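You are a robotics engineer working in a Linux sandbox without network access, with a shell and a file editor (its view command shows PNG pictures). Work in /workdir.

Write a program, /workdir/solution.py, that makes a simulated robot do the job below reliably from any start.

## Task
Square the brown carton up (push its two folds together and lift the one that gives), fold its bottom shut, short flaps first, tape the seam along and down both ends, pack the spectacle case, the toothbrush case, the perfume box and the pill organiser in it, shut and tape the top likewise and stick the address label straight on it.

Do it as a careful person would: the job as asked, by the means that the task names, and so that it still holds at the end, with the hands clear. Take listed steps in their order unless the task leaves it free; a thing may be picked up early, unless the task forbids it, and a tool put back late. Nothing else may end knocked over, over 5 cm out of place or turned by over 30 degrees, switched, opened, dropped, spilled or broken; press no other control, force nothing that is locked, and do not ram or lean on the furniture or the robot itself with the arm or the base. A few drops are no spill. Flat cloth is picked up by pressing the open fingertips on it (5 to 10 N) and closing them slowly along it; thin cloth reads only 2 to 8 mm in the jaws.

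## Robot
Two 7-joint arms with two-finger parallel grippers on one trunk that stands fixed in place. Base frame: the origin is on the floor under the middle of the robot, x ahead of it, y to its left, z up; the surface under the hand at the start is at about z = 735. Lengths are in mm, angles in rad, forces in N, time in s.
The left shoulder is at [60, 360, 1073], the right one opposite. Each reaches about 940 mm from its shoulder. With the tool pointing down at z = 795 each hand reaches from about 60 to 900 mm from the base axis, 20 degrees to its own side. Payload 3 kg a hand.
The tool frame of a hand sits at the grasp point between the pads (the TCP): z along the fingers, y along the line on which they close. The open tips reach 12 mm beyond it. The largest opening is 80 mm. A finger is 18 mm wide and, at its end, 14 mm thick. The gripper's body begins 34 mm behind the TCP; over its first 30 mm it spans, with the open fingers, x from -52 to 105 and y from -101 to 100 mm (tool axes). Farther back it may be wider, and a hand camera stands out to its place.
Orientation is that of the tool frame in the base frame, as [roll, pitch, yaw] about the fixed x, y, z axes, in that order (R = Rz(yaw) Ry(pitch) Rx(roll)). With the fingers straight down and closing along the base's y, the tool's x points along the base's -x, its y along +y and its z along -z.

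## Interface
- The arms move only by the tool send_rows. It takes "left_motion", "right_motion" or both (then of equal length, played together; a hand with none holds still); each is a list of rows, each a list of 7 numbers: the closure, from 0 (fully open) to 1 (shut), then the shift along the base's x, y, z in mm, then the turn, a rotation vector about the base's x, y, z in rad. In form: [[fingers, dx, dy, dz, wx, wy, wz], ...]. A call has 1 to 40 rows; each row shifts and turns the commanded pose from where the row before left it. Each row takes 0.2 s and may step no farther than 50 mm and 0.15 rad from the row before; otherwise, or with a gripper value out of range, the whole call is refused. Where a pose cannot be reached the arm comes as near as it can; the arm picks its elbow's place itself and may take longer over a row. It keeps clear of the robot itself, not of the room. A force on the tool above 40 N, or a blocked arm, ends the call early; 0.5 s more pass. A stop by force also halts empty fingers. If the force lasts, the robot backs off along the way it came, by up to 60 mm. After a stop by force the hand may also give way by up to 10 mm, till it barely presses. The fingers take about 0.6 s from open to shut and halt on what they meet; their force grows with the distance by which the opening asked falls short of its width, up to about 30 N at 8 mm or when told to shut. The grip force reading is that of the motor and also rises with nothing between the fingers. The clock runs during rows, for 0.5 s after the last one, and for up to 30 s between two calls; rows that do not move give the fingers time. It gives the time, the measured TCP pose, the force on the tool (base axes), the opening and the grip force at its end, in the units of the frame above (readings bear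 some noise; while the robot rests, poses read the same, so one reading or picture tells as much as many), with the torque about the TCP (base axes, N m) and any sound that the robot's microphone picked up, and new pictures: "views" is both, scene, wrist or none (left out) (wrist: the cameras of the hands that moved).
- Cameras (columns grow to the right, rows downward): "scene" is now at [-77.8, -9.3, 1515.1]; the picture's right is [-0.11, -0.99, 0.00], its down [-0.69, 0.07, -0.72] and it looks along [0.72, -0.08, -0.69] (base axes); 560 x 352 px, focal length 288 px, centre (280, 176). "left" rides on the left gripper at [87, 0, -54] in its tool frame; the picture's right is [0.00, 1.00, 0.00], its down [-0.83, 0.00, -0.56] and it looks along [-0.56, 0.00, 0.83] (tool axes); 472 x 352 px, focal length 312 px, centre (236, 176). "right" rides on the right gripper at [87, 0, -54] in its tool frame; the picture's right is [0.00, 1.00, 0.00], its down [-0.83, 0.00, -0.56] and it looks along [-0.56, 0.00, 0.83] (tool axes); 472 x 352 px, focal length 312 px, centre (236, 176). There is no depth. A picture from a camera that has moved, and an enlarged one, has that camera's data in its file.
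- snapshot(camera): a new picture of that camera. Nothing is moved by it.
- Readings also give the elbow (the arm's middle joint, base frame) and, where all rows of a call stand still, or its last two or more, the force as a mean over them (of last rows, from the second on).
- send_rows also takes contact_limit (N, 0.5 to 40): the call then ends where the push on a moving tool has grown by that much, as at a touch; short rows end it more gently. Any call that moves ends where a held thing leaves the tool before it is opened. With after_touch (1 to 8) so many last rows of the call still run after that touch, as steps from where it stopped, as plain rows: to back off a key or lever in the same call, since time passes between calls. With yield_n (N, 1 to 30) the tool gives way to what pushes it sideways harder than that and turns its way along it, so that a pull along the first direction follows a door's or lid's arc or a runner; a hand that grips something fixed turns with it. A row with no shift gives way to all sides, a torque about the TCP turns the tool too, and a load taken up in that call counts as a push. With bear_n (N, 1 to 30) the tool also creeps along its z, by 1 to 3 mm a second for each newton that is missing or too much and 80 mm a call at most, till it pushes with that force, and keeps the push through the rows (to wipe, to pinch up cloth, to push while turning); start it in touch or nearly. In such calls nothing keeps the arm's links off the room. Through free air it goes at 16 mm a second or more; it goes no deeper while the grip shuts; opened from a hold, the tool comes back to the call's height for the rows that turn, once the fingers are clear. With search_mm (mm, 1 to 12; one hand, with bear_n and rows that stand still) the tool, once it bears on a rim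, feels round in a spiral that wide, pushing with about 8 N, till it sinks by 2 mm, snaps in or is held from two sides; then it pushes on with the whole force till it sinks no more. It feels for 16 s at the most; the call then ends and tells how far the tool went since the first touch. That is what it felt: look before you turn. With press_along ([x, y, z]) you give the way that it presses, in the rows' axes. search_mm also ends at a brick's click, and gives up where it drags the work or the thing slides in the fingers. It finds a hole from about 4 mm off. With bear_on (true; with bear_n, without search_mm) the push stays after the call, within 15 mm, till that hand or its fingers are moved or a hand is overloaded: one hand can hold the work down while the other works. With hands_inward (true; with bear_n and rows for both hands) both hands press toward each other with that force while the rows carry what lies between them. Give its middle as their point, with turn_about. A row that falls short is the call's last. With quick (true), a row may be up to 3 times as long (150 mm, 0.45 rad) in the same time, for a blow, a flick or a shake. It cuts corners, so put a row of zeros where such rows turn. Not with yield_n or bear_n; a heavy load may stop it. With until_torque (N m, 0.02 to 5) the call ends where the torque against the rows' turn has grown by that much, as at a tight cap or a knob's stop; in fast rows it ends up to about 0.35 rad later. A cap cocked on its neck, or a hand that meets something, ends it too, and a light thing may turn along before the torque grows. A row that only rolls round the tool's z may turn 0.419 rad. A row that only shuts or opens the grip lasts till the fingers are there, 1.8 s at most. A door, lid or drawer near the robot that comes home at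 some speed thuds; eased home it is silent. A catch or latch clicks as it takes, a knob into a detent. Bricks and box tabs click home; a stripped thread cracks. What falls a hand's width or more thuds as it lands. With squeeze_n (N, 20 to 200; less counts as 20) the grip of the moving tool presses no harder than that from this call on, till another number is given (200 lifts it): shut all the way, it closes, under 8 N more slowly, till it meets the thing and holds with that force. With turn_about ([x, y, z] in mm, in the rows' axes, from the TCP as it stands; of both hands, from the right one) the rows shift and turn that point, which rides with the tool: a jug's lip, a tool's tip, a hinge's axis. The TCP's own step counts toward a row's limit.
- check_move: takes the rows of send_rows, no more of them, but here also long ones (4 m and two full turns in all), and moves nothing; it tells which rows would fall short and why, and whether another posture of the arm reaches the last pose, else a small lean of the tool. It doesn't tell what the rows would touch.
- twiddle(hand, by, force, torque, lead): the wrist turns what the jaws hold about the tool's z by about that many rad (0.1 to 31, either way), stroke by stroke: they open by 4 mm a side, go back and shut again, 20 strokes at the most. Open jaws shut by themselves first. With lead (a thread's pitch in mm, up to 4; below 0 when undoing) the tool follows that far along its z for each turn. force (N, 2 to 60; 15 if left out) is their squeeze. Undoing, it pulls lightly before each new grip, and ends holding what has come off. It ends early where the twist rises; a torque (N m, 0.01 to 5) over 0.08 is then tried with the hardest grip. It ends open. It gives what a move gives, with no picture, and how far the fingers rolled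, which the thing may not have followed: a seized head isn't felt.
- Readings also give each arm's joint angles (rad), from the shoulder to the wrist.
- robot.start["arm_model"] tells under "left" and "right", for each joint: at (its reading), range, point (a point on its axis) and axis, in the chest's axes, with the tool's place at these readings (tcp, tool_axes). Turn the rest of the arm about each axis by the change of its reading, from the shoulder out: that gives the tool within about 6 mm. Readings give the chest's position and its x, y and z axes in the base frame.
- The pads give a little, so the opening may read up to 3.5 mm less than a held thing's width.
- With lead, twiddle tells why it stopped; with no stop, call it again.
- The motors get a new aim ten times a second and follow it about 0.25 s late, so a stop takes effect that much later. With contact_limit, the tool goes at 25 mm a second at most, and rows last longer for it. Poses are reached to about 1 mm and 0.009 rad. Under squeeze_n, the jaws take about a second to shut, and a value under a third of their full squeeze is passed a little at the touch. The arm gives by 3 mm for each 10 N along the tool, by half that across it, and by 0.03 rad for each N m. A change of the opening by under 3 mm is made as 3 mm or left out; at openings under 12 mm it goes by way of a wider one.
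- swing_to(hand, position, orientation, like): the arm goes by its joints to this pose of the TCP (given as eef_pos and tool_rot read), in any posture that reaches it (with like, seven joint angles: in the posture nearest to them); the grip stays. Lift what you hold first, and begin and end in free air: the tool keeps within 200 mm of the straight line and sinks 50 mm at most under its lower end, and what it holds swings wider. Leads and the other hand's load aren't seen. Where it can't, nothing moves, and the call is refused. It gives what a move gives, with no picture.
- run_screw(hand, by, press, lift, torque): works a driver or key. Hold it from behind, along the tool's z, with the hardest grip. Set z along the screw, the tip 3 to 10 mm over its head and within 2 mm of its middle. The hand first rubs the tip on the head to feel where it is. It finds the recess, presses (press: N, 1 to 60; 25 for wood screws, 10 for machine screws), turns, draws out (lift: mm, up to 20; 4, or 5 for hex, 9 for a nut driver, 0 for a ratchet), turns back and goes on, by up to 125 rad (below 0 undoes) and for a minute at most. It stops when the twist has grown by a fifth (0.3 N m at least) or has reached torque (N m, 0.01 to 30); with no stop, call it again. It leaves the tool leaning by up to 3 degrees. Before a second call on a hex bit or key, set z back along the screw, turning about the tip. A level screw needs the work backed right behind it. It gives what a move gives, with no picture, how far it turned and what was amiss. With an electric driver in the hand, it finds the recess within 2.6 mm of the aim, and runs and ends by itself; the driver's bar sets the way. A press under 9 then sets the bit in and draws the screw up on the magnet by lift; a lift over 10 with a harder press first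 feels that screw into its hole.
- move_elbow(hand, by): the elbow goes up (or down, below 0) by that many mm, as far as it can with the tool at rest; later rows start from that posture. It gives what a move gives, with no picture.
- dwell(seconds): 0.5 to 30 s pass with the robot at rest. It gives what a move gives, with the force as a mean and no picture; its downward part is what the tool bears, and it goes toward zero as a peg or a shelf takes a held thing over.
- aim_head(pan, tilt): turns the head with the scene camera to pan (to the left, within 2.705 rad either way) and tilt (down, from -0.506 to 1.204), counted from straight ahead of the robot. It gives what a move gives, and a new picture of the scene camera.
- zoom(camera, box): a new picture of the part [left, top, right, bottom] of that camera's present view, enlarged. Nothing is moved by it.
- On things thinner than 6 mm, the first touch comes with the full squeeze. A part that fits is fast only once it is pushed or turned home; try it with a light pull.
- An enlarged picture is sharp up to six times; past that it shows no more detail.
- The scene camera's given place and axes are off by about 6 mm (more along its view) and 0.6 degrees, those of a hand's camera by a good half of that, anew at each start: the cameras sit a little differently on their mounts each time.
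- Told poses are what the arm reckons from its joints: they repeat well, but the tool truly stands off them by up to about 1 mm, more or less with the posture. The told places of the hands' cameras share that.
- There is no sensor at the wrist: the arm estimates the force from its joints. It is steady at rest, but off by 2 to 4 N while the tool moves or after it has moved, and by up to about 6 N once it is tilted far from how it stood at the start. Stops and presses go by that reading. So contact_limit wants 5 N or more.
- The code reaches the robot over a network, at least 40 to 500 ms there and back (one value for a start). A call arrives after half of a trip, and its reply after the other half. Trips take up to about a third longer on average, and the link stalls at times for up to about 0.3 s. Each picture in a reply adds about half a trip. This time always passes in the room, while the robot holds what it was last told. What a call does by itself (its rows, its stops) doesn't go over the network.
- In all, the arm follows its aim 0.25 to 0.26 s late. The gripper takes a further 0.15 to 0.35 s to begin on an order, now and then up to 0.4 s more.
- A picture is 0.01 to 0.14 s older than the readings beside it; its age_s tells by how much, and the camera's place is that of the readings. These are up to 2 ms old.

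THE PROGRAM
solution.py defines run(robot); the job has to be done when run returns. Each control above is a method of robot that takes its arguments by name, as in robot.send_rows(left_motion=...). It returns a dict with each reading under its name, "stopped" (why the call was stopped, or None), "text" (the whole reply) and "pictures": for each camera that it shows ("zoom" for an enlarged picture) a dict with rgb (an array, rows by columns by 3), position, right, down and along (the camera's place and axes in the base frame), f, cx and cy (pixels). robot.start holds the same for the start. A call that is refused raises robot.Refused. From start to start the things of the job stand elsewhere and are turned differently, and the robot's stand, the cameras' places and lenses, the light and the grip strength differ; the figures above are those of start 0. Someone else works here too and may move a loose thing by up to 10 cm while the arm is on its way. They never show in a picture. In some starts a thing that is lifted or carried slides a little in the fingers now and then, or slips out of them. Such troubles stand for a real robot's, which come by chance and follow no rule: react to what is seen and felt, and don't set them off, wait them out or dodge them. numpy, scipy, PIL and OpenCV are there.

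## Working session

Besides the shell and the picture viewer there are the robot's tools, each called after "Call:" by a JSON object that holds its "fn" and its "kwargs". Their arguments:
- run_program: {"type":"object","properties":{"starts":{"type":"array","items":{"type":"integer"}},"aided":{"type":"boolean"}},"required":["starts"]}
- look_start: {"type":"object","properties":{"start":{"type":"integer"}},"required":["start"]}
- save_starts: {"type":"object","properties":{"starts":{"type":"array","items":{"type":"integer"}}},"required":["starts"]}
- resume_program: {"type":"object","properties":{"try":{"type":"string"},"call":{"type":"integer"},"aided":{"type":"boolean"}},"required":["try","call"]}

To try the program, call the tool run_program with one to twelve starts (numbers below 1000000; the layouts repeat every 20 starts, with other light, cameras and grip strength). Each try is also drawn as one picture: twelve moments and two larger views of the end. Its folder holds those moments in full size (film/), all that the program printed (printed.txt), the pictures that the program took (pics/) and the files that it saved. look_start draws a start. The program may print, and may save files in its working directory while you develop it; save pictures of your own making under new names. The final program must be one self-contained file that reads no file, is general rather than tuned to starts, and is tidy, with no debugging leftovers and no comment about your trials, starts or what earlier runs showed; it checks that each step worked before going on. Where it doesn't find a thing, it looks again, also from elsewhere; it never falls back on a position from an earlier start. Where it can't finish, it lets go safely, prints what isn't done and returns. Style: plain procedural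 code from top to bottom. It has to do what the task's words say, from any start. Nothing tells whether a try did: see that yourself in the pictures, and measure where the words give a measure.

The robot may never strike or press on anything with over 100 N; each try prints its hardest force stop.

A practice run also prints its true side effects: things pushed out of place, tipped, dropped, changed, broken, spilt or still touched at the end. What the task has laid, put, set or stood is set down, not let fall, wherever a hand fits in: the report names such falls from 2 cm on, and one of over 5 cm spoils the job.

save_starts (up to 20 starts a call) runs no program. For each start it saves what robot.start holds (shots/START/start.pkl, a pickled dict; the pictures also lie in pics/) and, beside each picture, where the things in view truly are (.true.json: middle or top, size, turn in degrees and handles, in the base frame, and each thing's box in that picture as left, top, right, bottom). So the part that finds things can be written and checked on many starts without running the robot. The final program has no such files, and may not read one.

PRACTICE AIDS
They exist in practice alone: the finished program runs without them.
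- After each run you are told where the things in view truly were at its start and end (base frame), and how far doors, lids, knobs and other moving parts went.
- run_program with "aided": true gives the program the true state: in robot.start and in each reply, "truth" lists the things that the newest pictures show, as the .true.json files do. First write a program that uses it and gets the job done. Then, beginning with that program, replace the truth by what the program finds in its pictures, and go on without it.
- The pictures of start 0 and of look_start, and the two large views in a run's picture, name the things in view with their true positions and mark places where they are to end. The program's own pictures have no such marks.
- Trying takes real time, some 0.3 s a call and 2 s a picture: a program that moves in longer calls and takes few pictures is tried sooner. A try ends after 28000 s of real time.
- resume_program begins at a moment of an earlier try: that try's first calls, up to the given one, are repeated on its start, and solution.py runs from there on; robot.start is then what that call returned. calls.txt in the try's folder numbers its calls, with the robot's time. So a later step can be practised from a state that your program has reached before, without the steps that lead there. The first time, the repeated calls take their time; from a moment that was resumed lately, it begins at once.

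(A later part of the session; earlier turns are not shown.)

View /workdir/m.png

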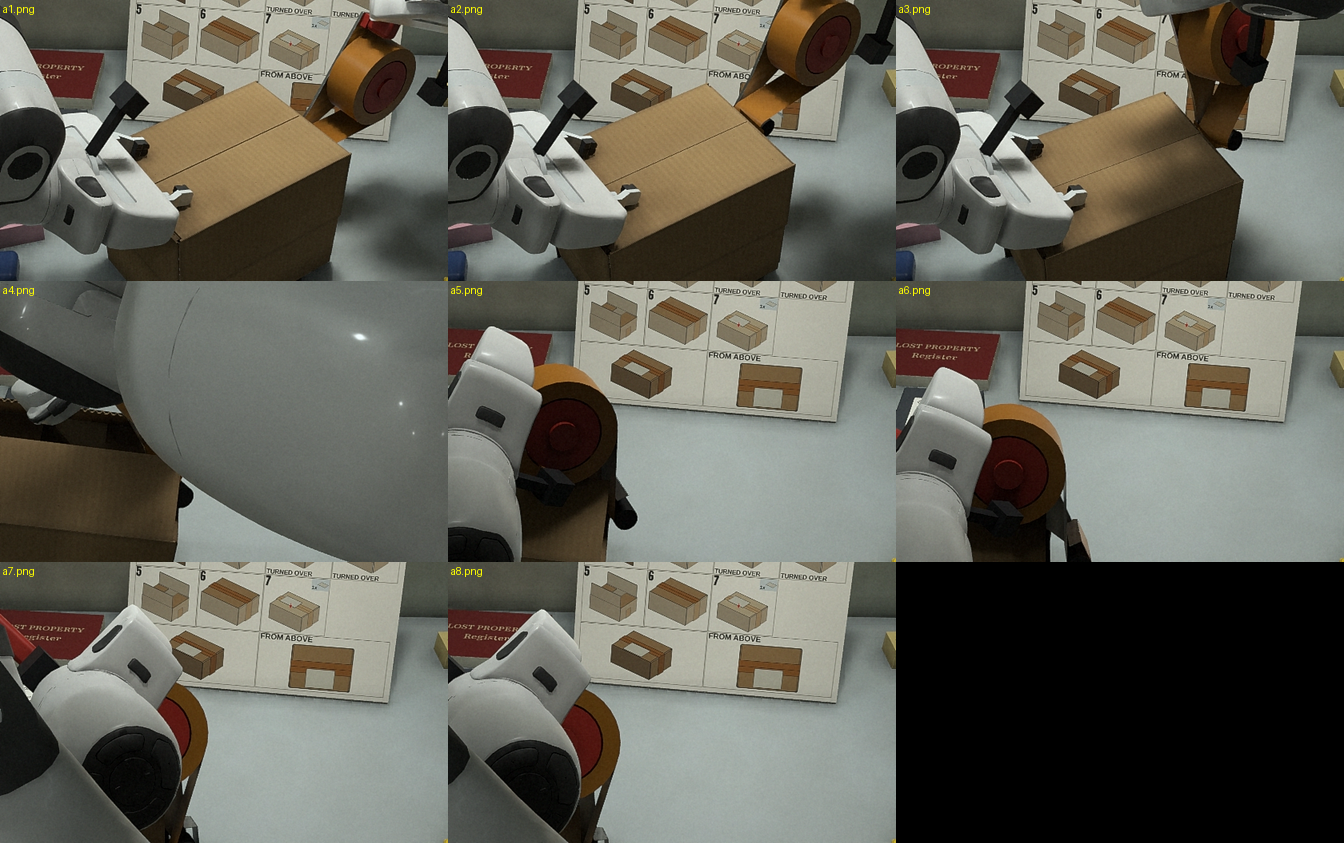

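```bash
cd /workdir; ls; ls dev; cat dev/lib0.py dev/lib1.py dev/lib2.py
```

```text
dev
m.png
pics
runs
shots
solution.py
start0
L.py
e1.py
e10.py
e11.py
e12.py
e13.py
e14.py
e15.py
e16.py
e17.py
e18.py
e19.py
e2.py
e20.py
e21.py
e22.py
e3.py
e4.py
e5.py
e6.py
e7.py
e8.py
e9.py
fake.py
kin.py
last.sh
lg.sh
lib0.py
lib1.py
lib2.py
mk.sh
mont.py
vt.py
import numpy as np, json, time
from scipy.spatial.transform import Rotation as Rot
from PIL import Image
np.set_printoptions(precision=1,suppress=True,linewidth=200)
S={}
import builtins
def print(*a):
    with open('log.txt','a') as f: builtins.print(*a,file=f)
TR={}
D=np.diag([-1.,1,-1])
def V(*a): return np.array(a,float)
def unit(v): v=np.array(v,float); return v/np.linalg.norm(v)
def rot(axis,deg): return Rot.from_rotvec(unit(axis)*np.radians(deg)).as_matrix()
def frame(z,y):
    z=unit(z); y=np.array(y,float); y=unit(y-z*(y@z)); return np.column_stack([np.cross(y,z),y,z])
def note(r):
    for k,v in r.items():
        if k not in('pictures','truth'): S[k]=v
    if r.get('truth'):
        t=r['truth']
        t=t['things'] if isinstance(t,dict) else t
        for x in t: TR[x['name']]=x
        S['seen']=[x['name'] for x in t]
    return r
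def init(robot):
    S['robot']=robot; note(robot.start); S['n']=0
    S['g']={h:float(np.clip(1-S[h+'_width']/80,0,1)) if S[h+'_grasp_force']<5 else 1. for h in('left','right')}
    S['cmd']={h:pose(h) for h in('left','right')}
def pose(h):
    return np.array(S[h+'_eef_pos'],float), Rot.from_euler('xyz',S[h+'_tool_rot']).as_matrix()
def extra():
    return ' | '.join(l for l in S['text'].split('\n') if not any(l.startswith(k) for k in('time_s','left_','right_','chest','head pan','pictures','stops so')) and 'joints allow' not in l).replace('the force on the tool changed by as much as was asked; the commanded pose now lies on the row\'s line, as far along as the tool got','TOUCH')
def show(tag=''):
    print(f"[{S['n']}] {tag} t={S['time_s']}",*[f"{h[0]}: p{np.array(S[h+'_eef_pos'])} F{np.array(S[h+'_contact_force'])} w{S[h+'_width']} g{S[h+'_grasp_force']}" for h in('left','right')],extra())
def call(name,**k):
    S['n']+=1
    return note(getattr(S['robot'],name)(**k))
def path(way,step=45,turn=.14,**k):
    """way: {hand:[(p,R[,g]),...]} equal lengths"""
    rows={h:[] for h in way}; cur=dict(S['cmd'])
    N=len(next(iter(way.values())))
    for i in range(N):
        dd={}
        for h in way:
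            w=way[h][i]; p0,R0=cur[h]
            p=p0 if w[0] is None else np.array(w[0],float); R=R0 if w[1] is None else w[1]
            if len(w)>2: S['g'][h]=w[2]
            dd[h]=(p-p0,Rot.from_matrix(R@R0.T).as_rotvec()); cur[h]=(p,R)
        n=max(int(max(np.linalg.norm(d)/step,np.linalg.norm(w)/turn)-1e-6)+1 for d,w in dd.values())
        for h in way: rows[h]+=[[float(S['g'][h]),*map(float,dd[h][0]/n),*map(float,dd[h][1]/n)]]*n
    n=len(next(iter(rows.values()))); c=(n+39)//40; m=(n+c-1)//c
    for i in range(0,n,m):
        r=call('send_rows',**{h+'_motion':rows[h][i:i+m] for h in way},**k)
        if r['stopped']: break
    for h in way: S['cmd'][h]=pose(h) if (r['stopped'] or 'bear_n' in k or 'yield_n' in k) else cur[h]
    return r
def go(h,p=None,R=None,g=None,**k):
    return path({h:[(p,R) if g is None else (p,R,g)]},**k)
def by(h,d,**k): return go(h,S['cmd'][h][0]+np.array(d,float),**k)
def grip(h,g,**k): return go(h,None,None,g,**k)
def keep(r,cam,name):
    P=r['pictures'][cam]
    Image.fromarray(P['rgb']).save(name+'.png')
    json.dump({k:(v.tolist() if hasattr(v,'tolist') else v) for k,v in P.items() if k!='rgb'},open(name+'.json','w'))
    return P
def snap(cam,name):
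    P=keep(call('snapshot',camera=cam),cam,name); S['pic_'+cam]=P; return P
def px(P,X):
    d=np.array(X,float)-P['position']; z=d@P['along']
    return np.stack([P['cx']+P['f']*(d@P['right'])/z,P['cy']+P['f']*(d@P['down'])/z],-1)
def zoom_at(cam,X,half,name):
    if cam!='scene' or 'pic_scene' not in S: S['pic_'+cam]=call('snapshot',camera=cam)['pictures'][cam]
    P=S['pic_'+cam]; H,W=P['rgb'].shape[:2]
    u,v=px(P,X); w=min(W/2,half*P['f']/((np.array(X)-P['position'])@P['along'])); h=w*H/W
    u=np.clip(u,w,W-w); v=np.clip(v,h,H-h)
    return keep(call('zoom',camera=cam,box=[int(u-w),int(v-h),int(u+w),int(v+h)]),'zoom',name)
def head(pan,tilt):
    r=call('aim_head',pan=pan,tilt=tilt); S['pic_scene']=r['pictures']['scene']
def carton():
    c=TR.get('brown carton')
    print('    C',c and [c[k] for k in('centre','yaw','tilt')],'' if 'brown carton' in S['seen'] else '(old)',' '.join(''.join(w[0] for w in n.split()[2:]).replace('f','F',1 if 'front' in n else 0).rstrip('f')+'=%g'%t['now'] for n,t in sorted(TR.items()) if 'now' in t and n in S['seen']))
def cam_pose(X,along,right,dist):
    """tool pose that puts the hand camera at dist from X, looking along"""
    a=unit(along); r=unit(np.array(right,float)-a*(a@np.array(right,float))); d=np.cross(a,r)
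    C=np.column_stack([r,d,a]); Ct=np.array([[0,1,0],[-.8277,0,-.5611],[-.5611,0,.8277]]).T
    R=C@Ct.T; R=Rot.from_matrix(R).as_matrix()
    return np.array(X,float)-a*dist-R@V(87,0,-54),R
np.set_printoptions(precision=1)
def joints(*hs):
    for h in hs or('left','right'): print('    q',h[0],[round(v,2) for v in S[h+'_joint angles']],'elbow',np.array(S[h+'_elbow']).round())
def st(tag):
    show(tag); carton()
def gun():
    g=TR.get('red tape gun')
    if 'red tape gun' not in S['seen']: print('    gun unseen'); return
    p,R=pose('right'); print('    G',g['centre'],g['yaw'],g['tilt'],'in tool: centre',R.T@(np.array(g['centre'])-p),'handle',R.T@(np.array(g['handles'][0])-p),'T',S['right_ft_torque'])

LIM=np.array([[-2.862,2.862],[-1.727,1.727],[-2.862,2.862],[.105,3.036],[-2.862,2.862],[-.575,3.124],[-3.647,2.076]])
SH={'left':V(60,360,1073),'right':V(60,-360,1073)}
SG={'left':V(-1,1,-1,1,-1,1,-1),'right':np.ones(7)}
def about(i,t):
    t=np.asarray(t,float); M=np.zeros(t.shape+(3,3)); j,k=(i+1)%3,(i+2)%3
    M[...,i,i]=1; M[...,j,j]=M[...,k,k]=np.cos(t); M[...,k,j]=np.sin(t); M[...,j,k]=-np.sin(t); return M
OFF=[V(0,0,0),V(0,0,0),V(0,0,316),V(82.5,0,0),V(-82.5,0,384),V(0,0,0),V(-88,0,0)]
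def chain(h,q):
    q=np.asarray(q,float)*SG[h]; R=np.eye(3); p=SH[h]; out=[]
    for i in range(7):
        p=p+R@OFF[i]; R=R@about(1 if i%2 else 2,q[...,i]); out.append((p+0*R[...,0],R))
    return out+[(p+207*R[...,2],R)]
def postures(h,p,R,n=240):
    q7=np.tile(np.linspace(-np.pi,np.pi,n,endpoint=False),4); b5=np.repeat([0,0,1,1],n); b2=np.repeat([1,-1,1,-1],n)
    R6=R@about(2,-q7); W=p-207*R[:,2]+88*R6[...,0]-SH[h]
    A,B=316*384-82.5**2,82.5*700
    with np.errstate(invalid='ignore'):
        q4=np.arctan2(B,A)+np.arccos(((W**2).sum(1)-2*82.5**2-316**2-384**2)/2/np.hypot(A,B))
        u=about(1,-q4)@V(82.5,0,316)+OFF[4]; w=np.einsum('nji,nj->ni',R6,W)
        q5=np.arcsin(-w[:,1]/u[:,0])
    q5=np.where(b5,np.pi-q5,q5)
    q6=np.arctan2(u[:,0]*np.cos(q5),u[:,2])-np.arctan2(w[:,0],w[:,2])
    R3=R6@about(1,-q6)@about(2,-q5)@about(1,-q4)
    q2=b2*np.arccos(np.clip(R3[:,2,2],-1,1)); q1=np.arctan2(b2*R3[:,1,2],b2*R3[:,0,2]); q3=np.arctan2(b2*R3[:,2,1],-b2*R3[:,2,0])
    Q=np.stack([q1,q2,q3,q4,q5,q6,q7],1)*SG[h]; mid=LIM.mean(1)
    Q=Q[np.isfinite(Q).all(1)]; Q=(Q-mid+np.pi)%(2*np.pi)-np.pi+mid
    return Q[((Q>LIM[:,0])&(Q<LIM[:,1])).all(1)]
BALLS=[(2,(0,0,0),58),(2,(0,0,-100),62),(3,(0,68,0),50),(3,(0,-68,0),50),(3,(-82.5,0,80),60),(4,(0,0,-200),62),(4,(0,0,0),58),(4,(0,85,0),48),(4,(0,-85,0),48),(6,(0,0,-35),50),(6,(0,0,60),50),
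       (7,(0,70,-66),36),(7,(0,-70,-66),36),(7,(87,0,-62),24)]
RAD=np.array([b[2] for b in BALLS])
def balls(h,Q):
    c=chain(h,Q); return np.stack([c[i][0]+c[i][1]@V(*o) for i,o,r in BALLS],-2)
def qnow(h): return np.array(S[h+'_joint angles'])
def ymin(Q):
    B=balls('right',Q); return np.where(B[...,0]-RAD<560,B[...,1]-RAD,B[...,1]-RAD+120).min(-1)
def posture(h,p,R,near=None,wall=-500):
    Q=postures(h,np.array(p,float),R)
    if not len(Q): return None
    near=V(0,.4,0,1.8,0,1,-.8) if near is None else near
    m=np.minimum(Q-LIM[:,0],LIM[:,1]-Q)
    c=((Q-near)**2*V(1,1,1,.3,.3,.3,.2)).sum(1)+20*(np.clip(.5-m,0,None)**2).sum(1)
    if h=='right': c+=(np.clip(wall+30-ymin(Q),0,None)/20)**2
    return Q[c.argmin()]
def swing(h,p=None,R=None,q=None):
    if p is None: p,R=chain(h,q)[-1]
    if q is None: q=posture(h,p,R)
    r=call('swing_to',hand=h,position=[float(v) for v in p],orientation=[float(v) for v in Rot.from_matrix(R).as_euler('xyz')],like=[float(v) for v in q])
    S['cmd'][h]=pose(h); return r
REST=V(0,-.5,0,1.9,0,1.74,0)
def joints(*hs):
    for h in hs or('left','right'): print('    q',h[0],[round(v,2) for v in S[h+'_joint angles']],'ymin %d'%ymin(qnow(h)) if h=='right' else '')
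def call(name,**k):
    S['n']+=1
    r=note(getattr(S['robot'],name)(**k))
    if r.get('stopped') and 'contact_limit' not in k: show('STOPPED '+name)
    elif 'out of reach' in r['text']: show('REACH')
    return r
UP=V(0,0,1)
def box():
    call('snapshot',camera='scene')
    c=TR['brown carton']; t=np.radians(c['yaw']); u=V(np.cos(t),np.sin(t),0); n=np.cross(UP,u)
    C=np.array(TR['brown carton inside']['top']); C[2]=0
    if u[1]<0: u=-u
    return C,u,np.cross(u,UP)
def flaps():
    print('    ',TR['brown carton inside']['top'],TR['brown carton']['yaw'],TR['brown carton']['tilt'],' '.join(''.join(w[0] for w in n.split()[2:4]).replace('f','F')+'=%g'%t['now'] for n,t in sorted(TR.items()) if 'now' in t and n in S['seen'] and (abs(t['now'])>1)))
def track(h,q,poses,gain=0.,rest=None):
    """joint paths (steps, postures, 7) that the arm takes from the postures q along the poses"""
    q=np.atleast_2d(np.array(q,float)); out=[]
    for p,R in poses:
        for _ in range(3):
            c=chain(h,q); t,Q=c[-1]
            A=np.stack([c[i][1][...,1 if i%2 else 2]*SG[h][i] for i in range(7)],1); P=np.stack([c[i][0] for i in range(7)],1)
            J=np.concatenate([np.cross(A,t[:,None]-P)/1000,A],2)
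            e=np.concatenate([(p-t)/1000,Rot.from_matrix(R@Q.transpose(0,2,1)).as_rotvec()],1)
            q=q+np.clip((J@np.linalg.solve(J.transpose(0,2,1)@J+1e-4*np.eye(6),e[...,None]))[...,0],-.3,.3)
        out.append(q)
    return np.array(out)
def between(a,b,step=25,turn=.1):
    d=b[0]-a[0]; w=Rot.from_matrix(b[1]@a[1].T).as_rotvec(); n=int(max(np.linalg.norm(d)/step,np.linalg.norm(w)/turn))+1
    return [(a[0]+d*s,Rot.from_rotvec(w*s).as_matrix()@a[1]) for s in np.arange(1,n+1)/n]
WALL=[-560.]
def strain(h,Q):
    m=np.minimum(Q-LIM[:,0],LIM[:,1]-Q); m[...,3]=np.minimum(m[...,3],Q[...,3]-.45)
    c=(np.clip(1-m/.35,0,None)**2).sum(-1)*10
    B=balls(h,Q)
    c=c+(np.clip(1-(B[...,:11,2]-RAD[:11]-790)/30,0,None)**2).sum(-1)
    if h=='right': c=c+10*np.clip(1-(ymin(Q)-WALL[0])/40,0,None)**2
    return c
def dense(poses):
    return [poses[0]]+[x for a,b in zip(poses,poses[1:]) for x in between(a,b,40,.15)]
def plan(h,*routes):
    best=(1e9,None,None)
    for r in routes:
        P=dense([x[:2] for x in r]); Q=postures(h,*P[0],n=120)
        if not len(Q): continue
        T=track(h,Q,P); miss=np.linalg.norm(chain(h,T)[-1][0]-np.array([p for p,R in P])[:,None],axis=-1)
        c=(strain(h,T)+miss**2).max(0)+((T[...,2]**2+T[...,1]**2).mean(0))*.5+.05*((Q-qnow(h))**2).sum(1)
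        i=c.argmin()
        if c[i]<best[0]: best=(c[i],Q[i],r)
    return best
def flipped(r): return [(w[0],w[1]@np.diag([-1.,-1,1]),*w[2:]) for w in r]
def enter(h,*routes):
    c,q,r=plan(h,*routes); print('    plan',h,'%.1f'%c,q.round(2).tolist(),'route',[i for i,x in enumerate(routes) if x is r]); swing(h,r[0][0],r[0][1],q); return r
def both(W,**k): return path({h:W[h] for h in W},**k)
def axes(psi): u=rot(UP,psi)@V(1,0,0); return u,np.cross(u,UP)
def reyaw(C,u,C2,psi2,Z0):
    psi=np.degrees(np.arctan2(u[1],u[0])); opts={}
    for h in('left','right'):
        routes=[]
        for turn in((psi2-psi)%180,(psi2-psi)%180-180):
            for side in(1,-1):
                def at(s,dz=0):
                    uu,w=axes(psi+turn*s); return (C+(C2-C)*s+w*side*86.7+UP*(Z0+67+dz),frame(-UP,w))
                r=[at(0,70)]+[at(s) for s in np.linspace(0,1,9)]+[at(1,70)]; routes+=[r,flipped(r)]
        opts[h]=(plan(h,*routes)[0],routes)
    h=min(opts,key=lambda h:opts[h][0]); grip(h,.4); r=enter(h,*opts[h][1])
    go(h,*r[1],step=20); grip(h,1); path({h:r[2:-1]},step=15,turn=.08); grip(h,.4); go(h,*r[-1]); swing(h,q=REST)
sin=lambda a:np.sin(np.radians(a)); cos=lambda a:np.cos(np.radians(a))
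GP=28
RG=frame(V(sin(GP),0,-cos(GP)),np.cross(V(sin(GP),0,-cos(GP)),V(1,0,0)))
def gunpose(C,u,Z0,s,h,t,tcp=V(46,0,3),b=0):
    w=np.cross(u,UP); a=-(u*sin(t)+UP*cos(t)); G=np.column_stack([a,np.cross(-w,a),-w])
    return C+u*s+w*b+UP*(Z0+h)+G@(tcp-V(236,-33,0)),G@RG
def others():
    for n in S['seen']:
        if 'tape' in n and n!='red tape gun' or 'strip' in n: print('   ',TR[n])
OBST=[]
def clearance(h,Q):
    B=balls(h,Q)[...,:11,:]; d=np.full(B.shape[:-2],999.)
    for C,u,half in OBST:
        e=np.abs((B-C)@np.column_stack([u,np.cross(UP,u),UP]))-half
        d=np.minimum(d,(np.linalg.norm(np.clip(e,0,None),axis=-1)-RAD[:11]).min(-1))
    return d
strain0=strain
def strain(h,Q): return strain0(h,Q)+10*np.clip(1-clearance(h,Q)/30,0,None)**2
```

```bash
cd /workdir; for f in e12 e15 e17 e19 e20 e21 e22; do echo "=== $f"; cat dev/$f.py; done; cat dev/mk.sh dev/lg.sh dev/last.sh dev/mont.py dev/fake.py
```

```text
=== e12
def run(robot):
    init(robot)
    head(0,.72)
    c=np.array(TR['brown carton']['centre']); c[2]=0
    yaw=TR['brown carton']['yaw']+90
    Z=rot([0,0,1],yaw)
    yl=120; yr=-290; yd=-120; x=-3; G=.45; TIP=V(-9,0,12)
    def hands(A,C,ll,lr,Q=Z):
        RL=Q@rot([1,0,0],-ll)@frame([0,0,-1],[1,0,0]); RR=Q@rot([1,0,0],lr)@frame([0,0,-1],[-1,0,0])
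        return (A-RL@TIP,RL,G),(C-RR@TIP,RR,G)
    def two(*W,**k):
        W=[hands(c+Z@V(x,yl-dl,zl),c+Z@V(x,yr+dr,zr),6,8) for dl,zl,dr,zr in W]; path({'left':[w[0] for w in W],'right':[w[1] for w in W]},**k)
    push=lambda:(S['left_contact_force'][1]-S['right_contact_force'][1])/2
    two((-10,830,-10,830)); two((-10,750,-10,750),step=20)
    zt={}
    for h in('left','right'):
        by(h,[0,0,-20],step=1.5,contact_limit=6); p,R=pose(h); zt[h]=(p+R@V(9,0,12))[2]; show('table %.1f'%zt[h]); by(h,[0,0,3])
    hl=zt['left']+2.5; hr=zt['right']+8.5
    two((-10,hl,-10,hr),(7,hl,7,hr),step=4); print(push())
    def dia(th,pre):
        t,a=np.radians([th,th*.415])
        return 240*(1-np.cos(a))+pre,hl+240*np.sin(a)+1,170*(1-np.cos(t-a))+pre,hr+170*np.sin(t-a)-3
    two(dia(6,7),dia(12,7),dia(20,6),dia(28,5),step=5); print(push())
    two(dia(45,4),dia(60,3),step=10); print(push()); joints()
    dl,zl,dr,zr=dia(60,3); M=c+Z@V(x,(yl-dl+yr+dr)/2,(zl+zr)/2)
    def air(M,th,lean,roll,yaw):
        d=np.sqrt(240**2+170**2+2*240*170*np.cos(np.radians(th)))/2-2
        Q=rot([0,0,1],yaw)@rot([0,1,0],roll)
        return hands(M+Q@V(0,d,0),M+Q@V(0,-d,0),lean,lean,Q)
    def seq(a,b,n,tag,**k):
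        W=[air(a[0]+(b[0]-a[0])*s,*[u+(v-u)*s for u,v in zip(a[1:],b[1:])]) for s in np.arange(1,n+1)/n]
        path({'left':[w[0] for w in W],'right':[w[1] for w in W]},views='scene',**k); print(tag,'%.1f'%push()); carton(); joints(); return b
    k=(M,60,7,0,yaw)
    Y=c[1]-60; X=c[0]-30
    k=seq(k,(V(X-30,Y,940),75,50,0,0),16,'up')
    k=seq(k,(V(X-50,Y,950),85,90,0,0),12,'lean')
    k=seq(k,(V(X-50,Y,950),95,90,90,0),20,'roll')
    k=seq(k,(V(X,Y,900),126,90,90,0),14,'over')
    k=seq(k,(V(X,Y,874),126,90,90,0),5,'down')
    k=seq(k,(V(X,Y,874),60,90,90,0),25,'rel')
    path({h:[(S['cmd'][h][0]+V(0,0,200),None)] for h in('left','right')}); joints()
    for h in('left','right'): swing(h,q=REST)
    head(0,.72); zoom_at('scene',[X,Y,900],300,'a'); carton()
    for n in S['seen']:
        if 'carton' in n: print(TR[n])
=== e15
def run(robot):
    init(robot)
    C,u,v=box(); flaps(); call('dwell',seconds=30); C,u,v=box(); flaps()
    def tip(o,side,a,tau,rho=46):
        a,t=np.radians([a,tau]); z=-o*np.sin(t)-UP*np.cos(t); R=frame(z,np.cross(z,v*side))
        X=C+o*120+UP*918+rho*(-o*np.sin(a)+UP*np.cos(a))+(o*np.cos(a)+UP*np.sin(a))*(3.5+14*abs(np.cos(a+t)))-v*side*26
        return X-12*z,R,1.
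    O={'left':u,'right':-u}
    T=lambda a:np.interp(a,[-20,30,128],[14,20,32])
    def route(h,side):
        p,R,g=tip(O[h],side,-20,T(-20)); return [(p+UP*70,R,g)]+[tip(O[h],side,a,T(a)) for a in(-20,30,60,90,125)]
    side=min((1,-1),key=lambda s:sum(plan(h,route(h,s))[0] for h in O))
    for h in O: grip(h,1); enter(h,route(h,side))
    both({h:[route(h,side)[1]] for h in O},step=20); a0=-20
    for a in(10,30,60,90,110,128):
        both({h:[tip(O[h],side,x,T(x)) for x in np.linspace(a0,a,5)[1:]] for h in O},views='scene'); a0=a; show('a=%d'%a); flaps()
    zoom_at('scene',C+UP*900,250,'a'); joints()
    both({h:[tip(O[h],side,x,T(x)) for x in(110,90,70,50)]+[route(h,side)[0]] for h in O},views='scene'); flaps(); zoom_at('scene',C+UP*900,250,'b')
    call('dwell',seconds=10); snap('scene','x'); flaps()
=== e17
def axes(psi): u=rot(UP,psi)@V(1,0,0); return u,np.cross(u,UP)
def reyaw(C,u,C2,psi2,Z0):
    psi=np.degrees(np.arctan2(u[1],u[0])); opts={}
    for h in('left','right'):
        routes=[]
        for turn in((psi2-psi)%180,(psi2-psi)%180-180):
            for side in(1,-1):
                def at(s,dz=0):
                    uu,w=axes(psi+turn*s); return (C+(C2-C)*s+w*side*86.7+UP*(Z0+67+dz),frame(-UP,w))
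                r=[at(0,70)]+[at(s) for s in np.linspace(0,1,9)]+[at(1,70)]; routes+=[r,flipped(r)]
        opts[h]=(plan(h,*routes)[0],routes)
    h=min(opts,key=lambda h:opts[h][0]); grip(h,.4); r=enter(h,*opts[h][1])
    go(h,*r[1],step=20); grip(h,1); path({h:r[2:-1]},step=15,turn=.08); grip(h,.4); go(h,*r[-1]); swing(h,q=REST)
def closing(C,u,Z0):
    w=np.cross(u,UP); at=lambda a,b,c:C+u*a+w*b+UP*(Z0+c)
    def K(inner,gap,roll,depth=33,pitch=18):
        r,p=np.radians([roll,pitch]); d=w*np.cos(r)+UP*np.sin(r); z=-u*np.cos(p)-np.cross(d,u)*np.sign(np.cross(d,u)[2])*np.sin(p)
        return at(120-depth,*inner)+d*(gap+14)/2-12*z,frame(z,-d),1-gap/80
    z=w*np.sin(.35)-UP*np.cos(.35); RH=frame(z,np.cross(z,w)); TH=V(-9,54*np.sign(RH[:,1]@u),12)
    H=lambda depth,h:(at(depth-120,-5,h)-RH@TH,RH,0.)
    k=lambda depth,h:K((20,10.5+h),80,20,depth)
    KS=[k(-25,110),k(-15,48),k(33,45),k(33,20),k(33,-9)]
    HS=[H(-15,100),H(-15,48),H(33,45),H(33,20),H(33,-9)]
    KF=[K((20,1.5),g,20) for g in np.arange(76,31,-4)]
    flat=lambda depth,h:K((-47,h+12),80,0,depth,20)
    KO=[K((20,16),40,20),K((20,24),40,20,-20),flat(-20,40),flat(30,15),flat(30,-7)]
    RP=frame(-UP,np.cross(-UP,-u))
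    P=lambda b,h:(at(50,b,h+12),RP,0.)
    HP=[P(-57,120),P(-57,68)]+[P(40-(85-70*np.sin(a)+3.5*np.cos(a)),70*np.cos(a)+3.5*np.sin(a)) for a in np.radians([10,20,32,43])]+[P(0,33),P(0,3)]
    return at,KS,KF,KO,HS,HP,H,P
def close(C,u,Z0):
    at,KS,KF,KO,HS,HP,H,P=closing(C,u,Z0)
    for h in('left','right'): grip(h,0)
    enter('left',KS+KF+KO); enter('right',HS+[H(20,130)]+HP)
    for i in(4,): both({'left':KS[1:],'right':HS[1:]},step=10,views='scene'); show('short'); flaps()
    zoom_at('scene',at(0,0,0),250,'a1')
    path({'left':KF},step=40,views='scene'); show('long1'); flaps(); zoom_at('scene',at(0,0,0),250,'a2')
    path({'right':[H(31,15),H(20,130),HP[0],HP[1]]},step=30,views='scene'); show('over2'); flaps()
    path({'right':HP[2:-1]},step=8,views='scene'); show('long2'); flaps(); zoom_at('scene',at(0,0,0),250,'a3')
    path({'left':KO[:2]},step=10); path({'right':HP[-1:]},step=6,views='scene'); show('both'); flaps()
    path({'left':KO[2:4]},step=20); path({'left':KO[4:]},step=4,views='scene'); show('hold'); flaps()
    go('right',*P(0,130),views='scene'); show('held'); flaps(); swing('right',q=REST); zoom_at('scene',at(0,0,0),250,'a4'); joints()
def run0(robot):
    init(robot); WALL[0]=-600
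    for h in('left','right'): swing(h,q=REST)
    C,u,v=box(); C2=V(660,-60,0)
    reyaw(C,u,C2,122,921.5)
    C,u,v=box(); flaps()
    if 'Fake' in str(type(robot)): C,u=C2,axes(122)[0]
    close(C,u,921.5)
=== e19
def run(robot):
    init(robot); WALL[0]=-600
    C,u,v=box(); flaps()
    close(C,u,921.5)
=== e20
sin=lambda a:np.sin(np.radians(a)); cos=lambda a:np.cos(np.radians(a))
def closing(C,u,Z0):
    w=np.cross(u,UP); at=lambda a,b,c:C+u*a+w*b+UP*(Z0+c)
    def K(depth,b,h,g,pitch,roll=0):
        x=UP*cos(roll)-w*sin(roll); z=-u*cos(pitch)-x*sin(pitch)
        return at(120-depth,b,h)-12*z,frame(z,np.cross(z,x)),g
    KS=[K(d,40,h+8.5,1,15) for d,h in[(-25,110),(-15,62),(0,62),(34,56),(34,25),(34,-8),(34,-8),(34,-8),(34,-8)]]
    z=w*sin(25)-UP*cos(25); RH=frame(z,np.cross(z,w)); TH=V(-9,-40*np.sign(RH[:,1]@u),12)
    HS=[(at(d-120,b,h)-RH@TH,RH,0.) for d,b,h in[(-15,10,110),(-15,10,62),(-3,10,62),(29,10,55),(52,6,35),(56,6,29),(63,2,11),(80,2,7),(80,2,-6)]]
    F=lambda a,g,d=33:K(d,85-68*sin(a)+1.75*cos(a),68*cos(a)+1.75*sin(a),g,8,a)
    KP=[K(-15,40,25,1,15),F(0,.4,-15),F(0,.4)]
    KF=[F(a,1) for a in np.linspace(0,62,9)[1:]]
    KO=[F(62,.75),F(62,.75,-20),K(-20,0,40,0,20),K(30,0,25,0,20),K(30,0,3,0,20)]
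    RP=frame(-UP,np.cross(-UP,-u))
    P=lambda b,h:(at(50,b,h+12),RP,0.)
    HU=[(HS[-1][0]-w*15+UP*25,RH,0.),(HS[-1][0]-w*15+UP*125,RH,0.)]
    HP=[P(-57,120),P(-57,68)]+[P(40-(85-70*sin(a)+3.5*cos(a)),70*cos(a)+3.5*sin(a)) for a in(10,20,32,43)]+[P(0,36),P(0,3)]
    return at,KS,KP,KF,KO,HS,HU,HP,P
def close(C,u,Z0):
    at,KS,KP,KF,KO,HS,HU,HP,P=closing(C,u,Z0)
    grip('left',1); grip('right',0)
    enter('left',KS+KP+KF+KO); enter('right',HS+HU+HP)
    both({'left':KS[1:6],'right':HS[1:6]},step=10,views='scene'); show('short'); flaps()
    path({'right':HS[6:]},step=6,views='scene'); show('short'); flaps()
    zoom_at('scene',at(0,0,0),250,'a1')
    path({'left':KP},step=20,views='scene'); grip('left',1,views='scene'); show('pinch'); flaps()
    for i in(0,2,5):
        path({'left':KF[i:i+2+(i>0)]},step=5,views='scene'); show('long1'); flaps()
        if S['stopped']: return
    zoom_at('scene',at(0,0,0),250,'a2')
    path({'right':HU+HP[:2]},step=30,views='scene'); show('over2'); flaps()
    path({'right':HP[2:-1]},step=8,views='scene'); show('long2'); flaps(); zoom_at('scene',at(0,0,0),250,'a3')
    if S['stopped']: return
    grip('left',.75); path({'left':KO[:2]},step=10); path({'right':HP[-1:]},step=6,views='scene'); show('both'); flaps()
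    path({'left':KO[2:4]},step=20); path({'left':KO[4:]},step=4,views='scene'); show('hold'); flaps()
    go('right',*P(0,130),views='scene'); show('held'); flaps(); swing('right',q=REST); zoom_at('scene',at(0,0,0),250,'a4'); joints()
=== e21
def run(robot):
    init(robot); WALL[0]=-600
    C,u,v=box(); OBST.append((C+UP*830,u,V(124,89,95)))
    g=dict(yaw=-87,handles=[[809,-446,764]])
    G=rot(UP,g['yaw']); Hd=np.array(g['handles'][0]); R=G@RG; P=Hd+G@V(46,0,0)
    grip('right',.4)
    enter('right',[(P+UP*150,R),(P,R)]); print('plan clear',clearance('right',track('right',qnow('right'),between((P+UP*150,R),(P,R)))).min())
    go('right',P+UP*16,R,step=20); go('right',P-UP*6,R,contact_limit=6,step=2); show('palm')
    grip('right',1); show('shut'); tcp=G.T@(pose('right')[0]-Hd); print(tcp); gun()
    by('right',[0,0,10],step=3); by('right',[0,0,150],step=15,views='both'); show('lift'); gun(); joints('right')
    gp=lambda s,h,t:gunpose(C,u,921.5,s,h,t,tcp)
    route=[gp(-170,60,-25),gp(-160,-50,-25),gp(-137,-50,-25),gp(-137,13,-25),gp(-100,17,-10),gp(100,17,20),gp(137,13,45),gp(137,-50,52),gp(137,-50,33),gp(170,0,33)]
    c,q,_=plan('right',route); print('plan',c,q.round(2))
    Q=postures('right',*route[0]); T=track('right',qnow('right'),between(pose('right'),route[0]))[:,0]; print('plan direct',T[-1].round(2),ymin(T).min(),strain('right',T).max())
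    by('right',[0,0,150]); go('right',*route[0],step=25); joints('right'); head(0,.72); zoom_at('scene',C+UP*950,330,'a'); gun(); show('start')
=== e22
def run(robot):
    init(robot); WALL[0]=-600; S['g']['left']=0
    C,u,v=box(); tcp=V(45.5,-1,3); w=v
    gp=lambda s,h,t:gunpose(C,u,921.5,s,h,t,tcp)
    path({'left':[(None,None)]*8},bear_n=18,press_along=[0,0,-1],bear_on=True); show('bear'); flaps()
    n=[0]
    def to(*W,pic=False,**k):
        path({'right':[gp(*x) for x in W]},views='scene',**{'step':8,'turn':.06,**k})
        p,R=pose('right'); X=p+R@RG.T@(V(236,-33,0)-tcp)-C; F=np.array(S['right_contact_force'])
        print(W[-1],'roller %.0f %.0f F %.1f %.1f'%(X@u,X[2]-921.5,F@u,F[2]),'w',S['right_width'],'L',S['left_contact_force'][2],extra()); flaps(); others()
        if pic: n[0]+=1; gun(); zoom_at('scene',C+UP*940,260,'a%d'%n[0])
    to((-160,-50,-25),step=20); to((-146,-50,-25)); to((-128,-50,-25),step=3,pic=True)
    to((-128,-20,-25),(-128,0,-25)); to((-126,9,-25),(-119,13,-25),(-100,13,-20),pic=True)
    to((-20,12,-5),pic=True)
    p,R=pose('left'); path({'left':[(p+UP*15,R),(p+UP*15+u*60,R)]},step=20); swing('left',q=REST); flaps()
    to((60,12,10),(110,12,25),pic=True)
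    to((122,12,40),(129,6,48),(131,-5,52),pic=True); to((131,-50,52),pic=True)
    to((131,-50,42)); to((131,-50,33),pic=True); to((170,-40,33),pic=True); joints('right')
#!/bin/bash
cat /workdir/dev/lib0.py /workdir/dev/lib1.py "$@" > /workdir/solution.py
#!/bin/bash
cd $(/workdir/dev/last.sh); cat log.txt | cut -c1-600 | sed 's/ w0.0 g[12].\..//g; s/ [bFlr][bt]=-\?0\b\( \|$\)/ /g; s/ [bFlr][bt]=-\?0\b\( \|$\)/ /g; s/  */ /g' | if [ "$1" = r ]; then sed 's/ l: p.* r: / /'; elif [ "$1" = l ]; then sed 's/ r: p\[[^]]*\] F\[[^]]*\]\( w[0-9.]* g[0-9.]*\)\?//'; else cat; fi; grep -A12 Traceback printed.txt | tail -6
#!/bin/bash
ls -d /workdir/runs/* | sort -t/ -k4 -n | tail -1
import sys
from PIL import Image, ImageDraw
def mont(files,out,cols=2,scale=1.0,label=True):
    ims=[Image.open(f).convert('RGB') for f in files]
    if scale!=1: ims=[i.resize((int(i.width*scale),int(i.height*scale)),Image.LANCZOS) for i in ims]
    w=max(i.width for i in ims);h=max(i.height for i in ims)
    rows=(len(ims)+cols-1)//cols
    M=Image.new('RGB',(w*cols,h*rows))
    for k,i in enumerate(ims):
        if label: ImageDraw.Draw(i).text((3,3),files[k].split('/')[-1],fill=(255,255,0))
        M.paste(i,((k%cols)*w,(k//cols)*h))
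    M.save(out)
if __name__=='__main__':
    mont(sys.argv[3:],'/workdir/m.png',int(sys.argv[1]),float(sys.argv[2]))
"""offline kinematic stand-in: python3 dev/fake.py script [Cx Cy psi]"""
import sys,builtins,os,numpy as np
from scipy.spatial.transform import Rotation as Rot
class Fake:
    class Refused(Exception): pass
    def __init__(s,M,truth=None,q=None):
        s.M=M; s.q=q or {h:M['REST'].copy() for h in('left','right')}; s.cmd={h:M['chain'](h,s.q[h])[-1] for h in s.q}; s.g={h:0. for h in s.q}; s.truth=truth; s.t=0; s.n=0; s.start=s.state(); s.warn=[]
    def state(s,stop=None):
        r={'time_s':round(s.t,1),'stopped':stop,'text':'','truth':s.truth}
        P=dict(rgb=np.zeros((352,560,3),np.uint8),position=np.array([-78,0,1515.]),right=np.array([0,-1,0.]),down=np.array([-.69,0,-.72]),along=np.array([.72,0,-.69]),f=288,cx=280,cy=176)
        r['pictures']={k:P for k in('scene','left','right','zoom')}
        for h in s.q:
            p,R=s.M['chain'](h,s.q[h])[-1]
            r.update({h+'_eef_pos':p,h+'_tool_rot':Rot.from_matrix(R).as_euler('xyz'),h+'_contact_force':[0,0,0],h+'_ft_torque':[0,0,0],h+'_width':80*(1-s.g[h]),h+'_grasp_force':0,h+'_joint angles':list(s.q[h])})
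        return r
    def send_rows(s,left_motion=None,right_motion=None,**k):
        s.n+=1; M=s.M; T={}
        for h,rows in(('left',left_motion),('right',right_motion)):
            if not rows: continue
            P=[]
            for r in rows:
                p,R=s.cmd[h]; s.cmd[h]=(p+r[1:4],Rot.from_rotvec(r[4:]).as_matrix()@R); P.append(s.cmd[h]); s.g[h]=r[0]
            Q=M['track'](h,s.q[h],P)[:,0]; s.q[h]=Q[-1]; T[h]=Q
            miss=np.linalg.norm(M['chain'](h,Q)[-1][0]-np.array([p for p,R in P]),axis=1).max()
            m=np.minimum(Q-M['LIM'][:,0],M['LIM'][:,1]-Q).min(0); m[3]=min(m[3],Q[:,3].min()-.4)
            y=M['ymin'](Q).min() if h=='right' else 0
            if miss>2 or m.min()<.12 or y<M['WALL'][0]: s.say('call %d %s miss %.0f joint %d margin %.2f ymin %d'%(s.n,h,miss,m.argmin()+1,m.min(),y))
            n=len(rows)
        s.t+=.2*n+.5
        B={h:M['balls'](h,T[h] if h in T else s.q[h][None]) for h in s.q}
        d=np.linalg.norm(B['left'][:,:,None]-B['right'][:,None],axis=-1)-M['RAD'][:,None]-M['RAD']
        if d.min()<15: s.say('call %d arms %.0f balls %s'%(s.n,d.min(),np.unravel_index(d.argmin(),d.shape)[1:]))
        return s.state()
    def say(s,t): s.warn.append(t); builtins.print('  !!',t)
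    def swing_to(s,hand,position,orientation,like):
        s.n+=1; s.t+=3; s.q[hand]=np.array(like); s.cmd[hand]=s.M['chain'](hand,s.q[hand])[-1]; return s.state()
    def __getattr__(s,name):
        def f(**k): s.n+=1; return s.state()
        return f
if __name__=='__main__':
    src=''.join(open('/workdir/dev/'+f).read() for f in('lib0.py','lib1.py'))+''.join(open(f).read() for f in sys.argv[1].split(','))
    M={}; exec(src,M); M['print']=lambda *a:builtins.print(*a) if 'plan' in str(a[0]) else None
    x,y,psi=map(float,sys.argv[2:5]); os.chdir('/tmp')
    T=[dict(name='brown carton',centre=[x,y,871],yaw=psi,tilt=90),dict(name='brown carton inside',top=[x,y,916])]
    M['run'](Fake(M,T))
```

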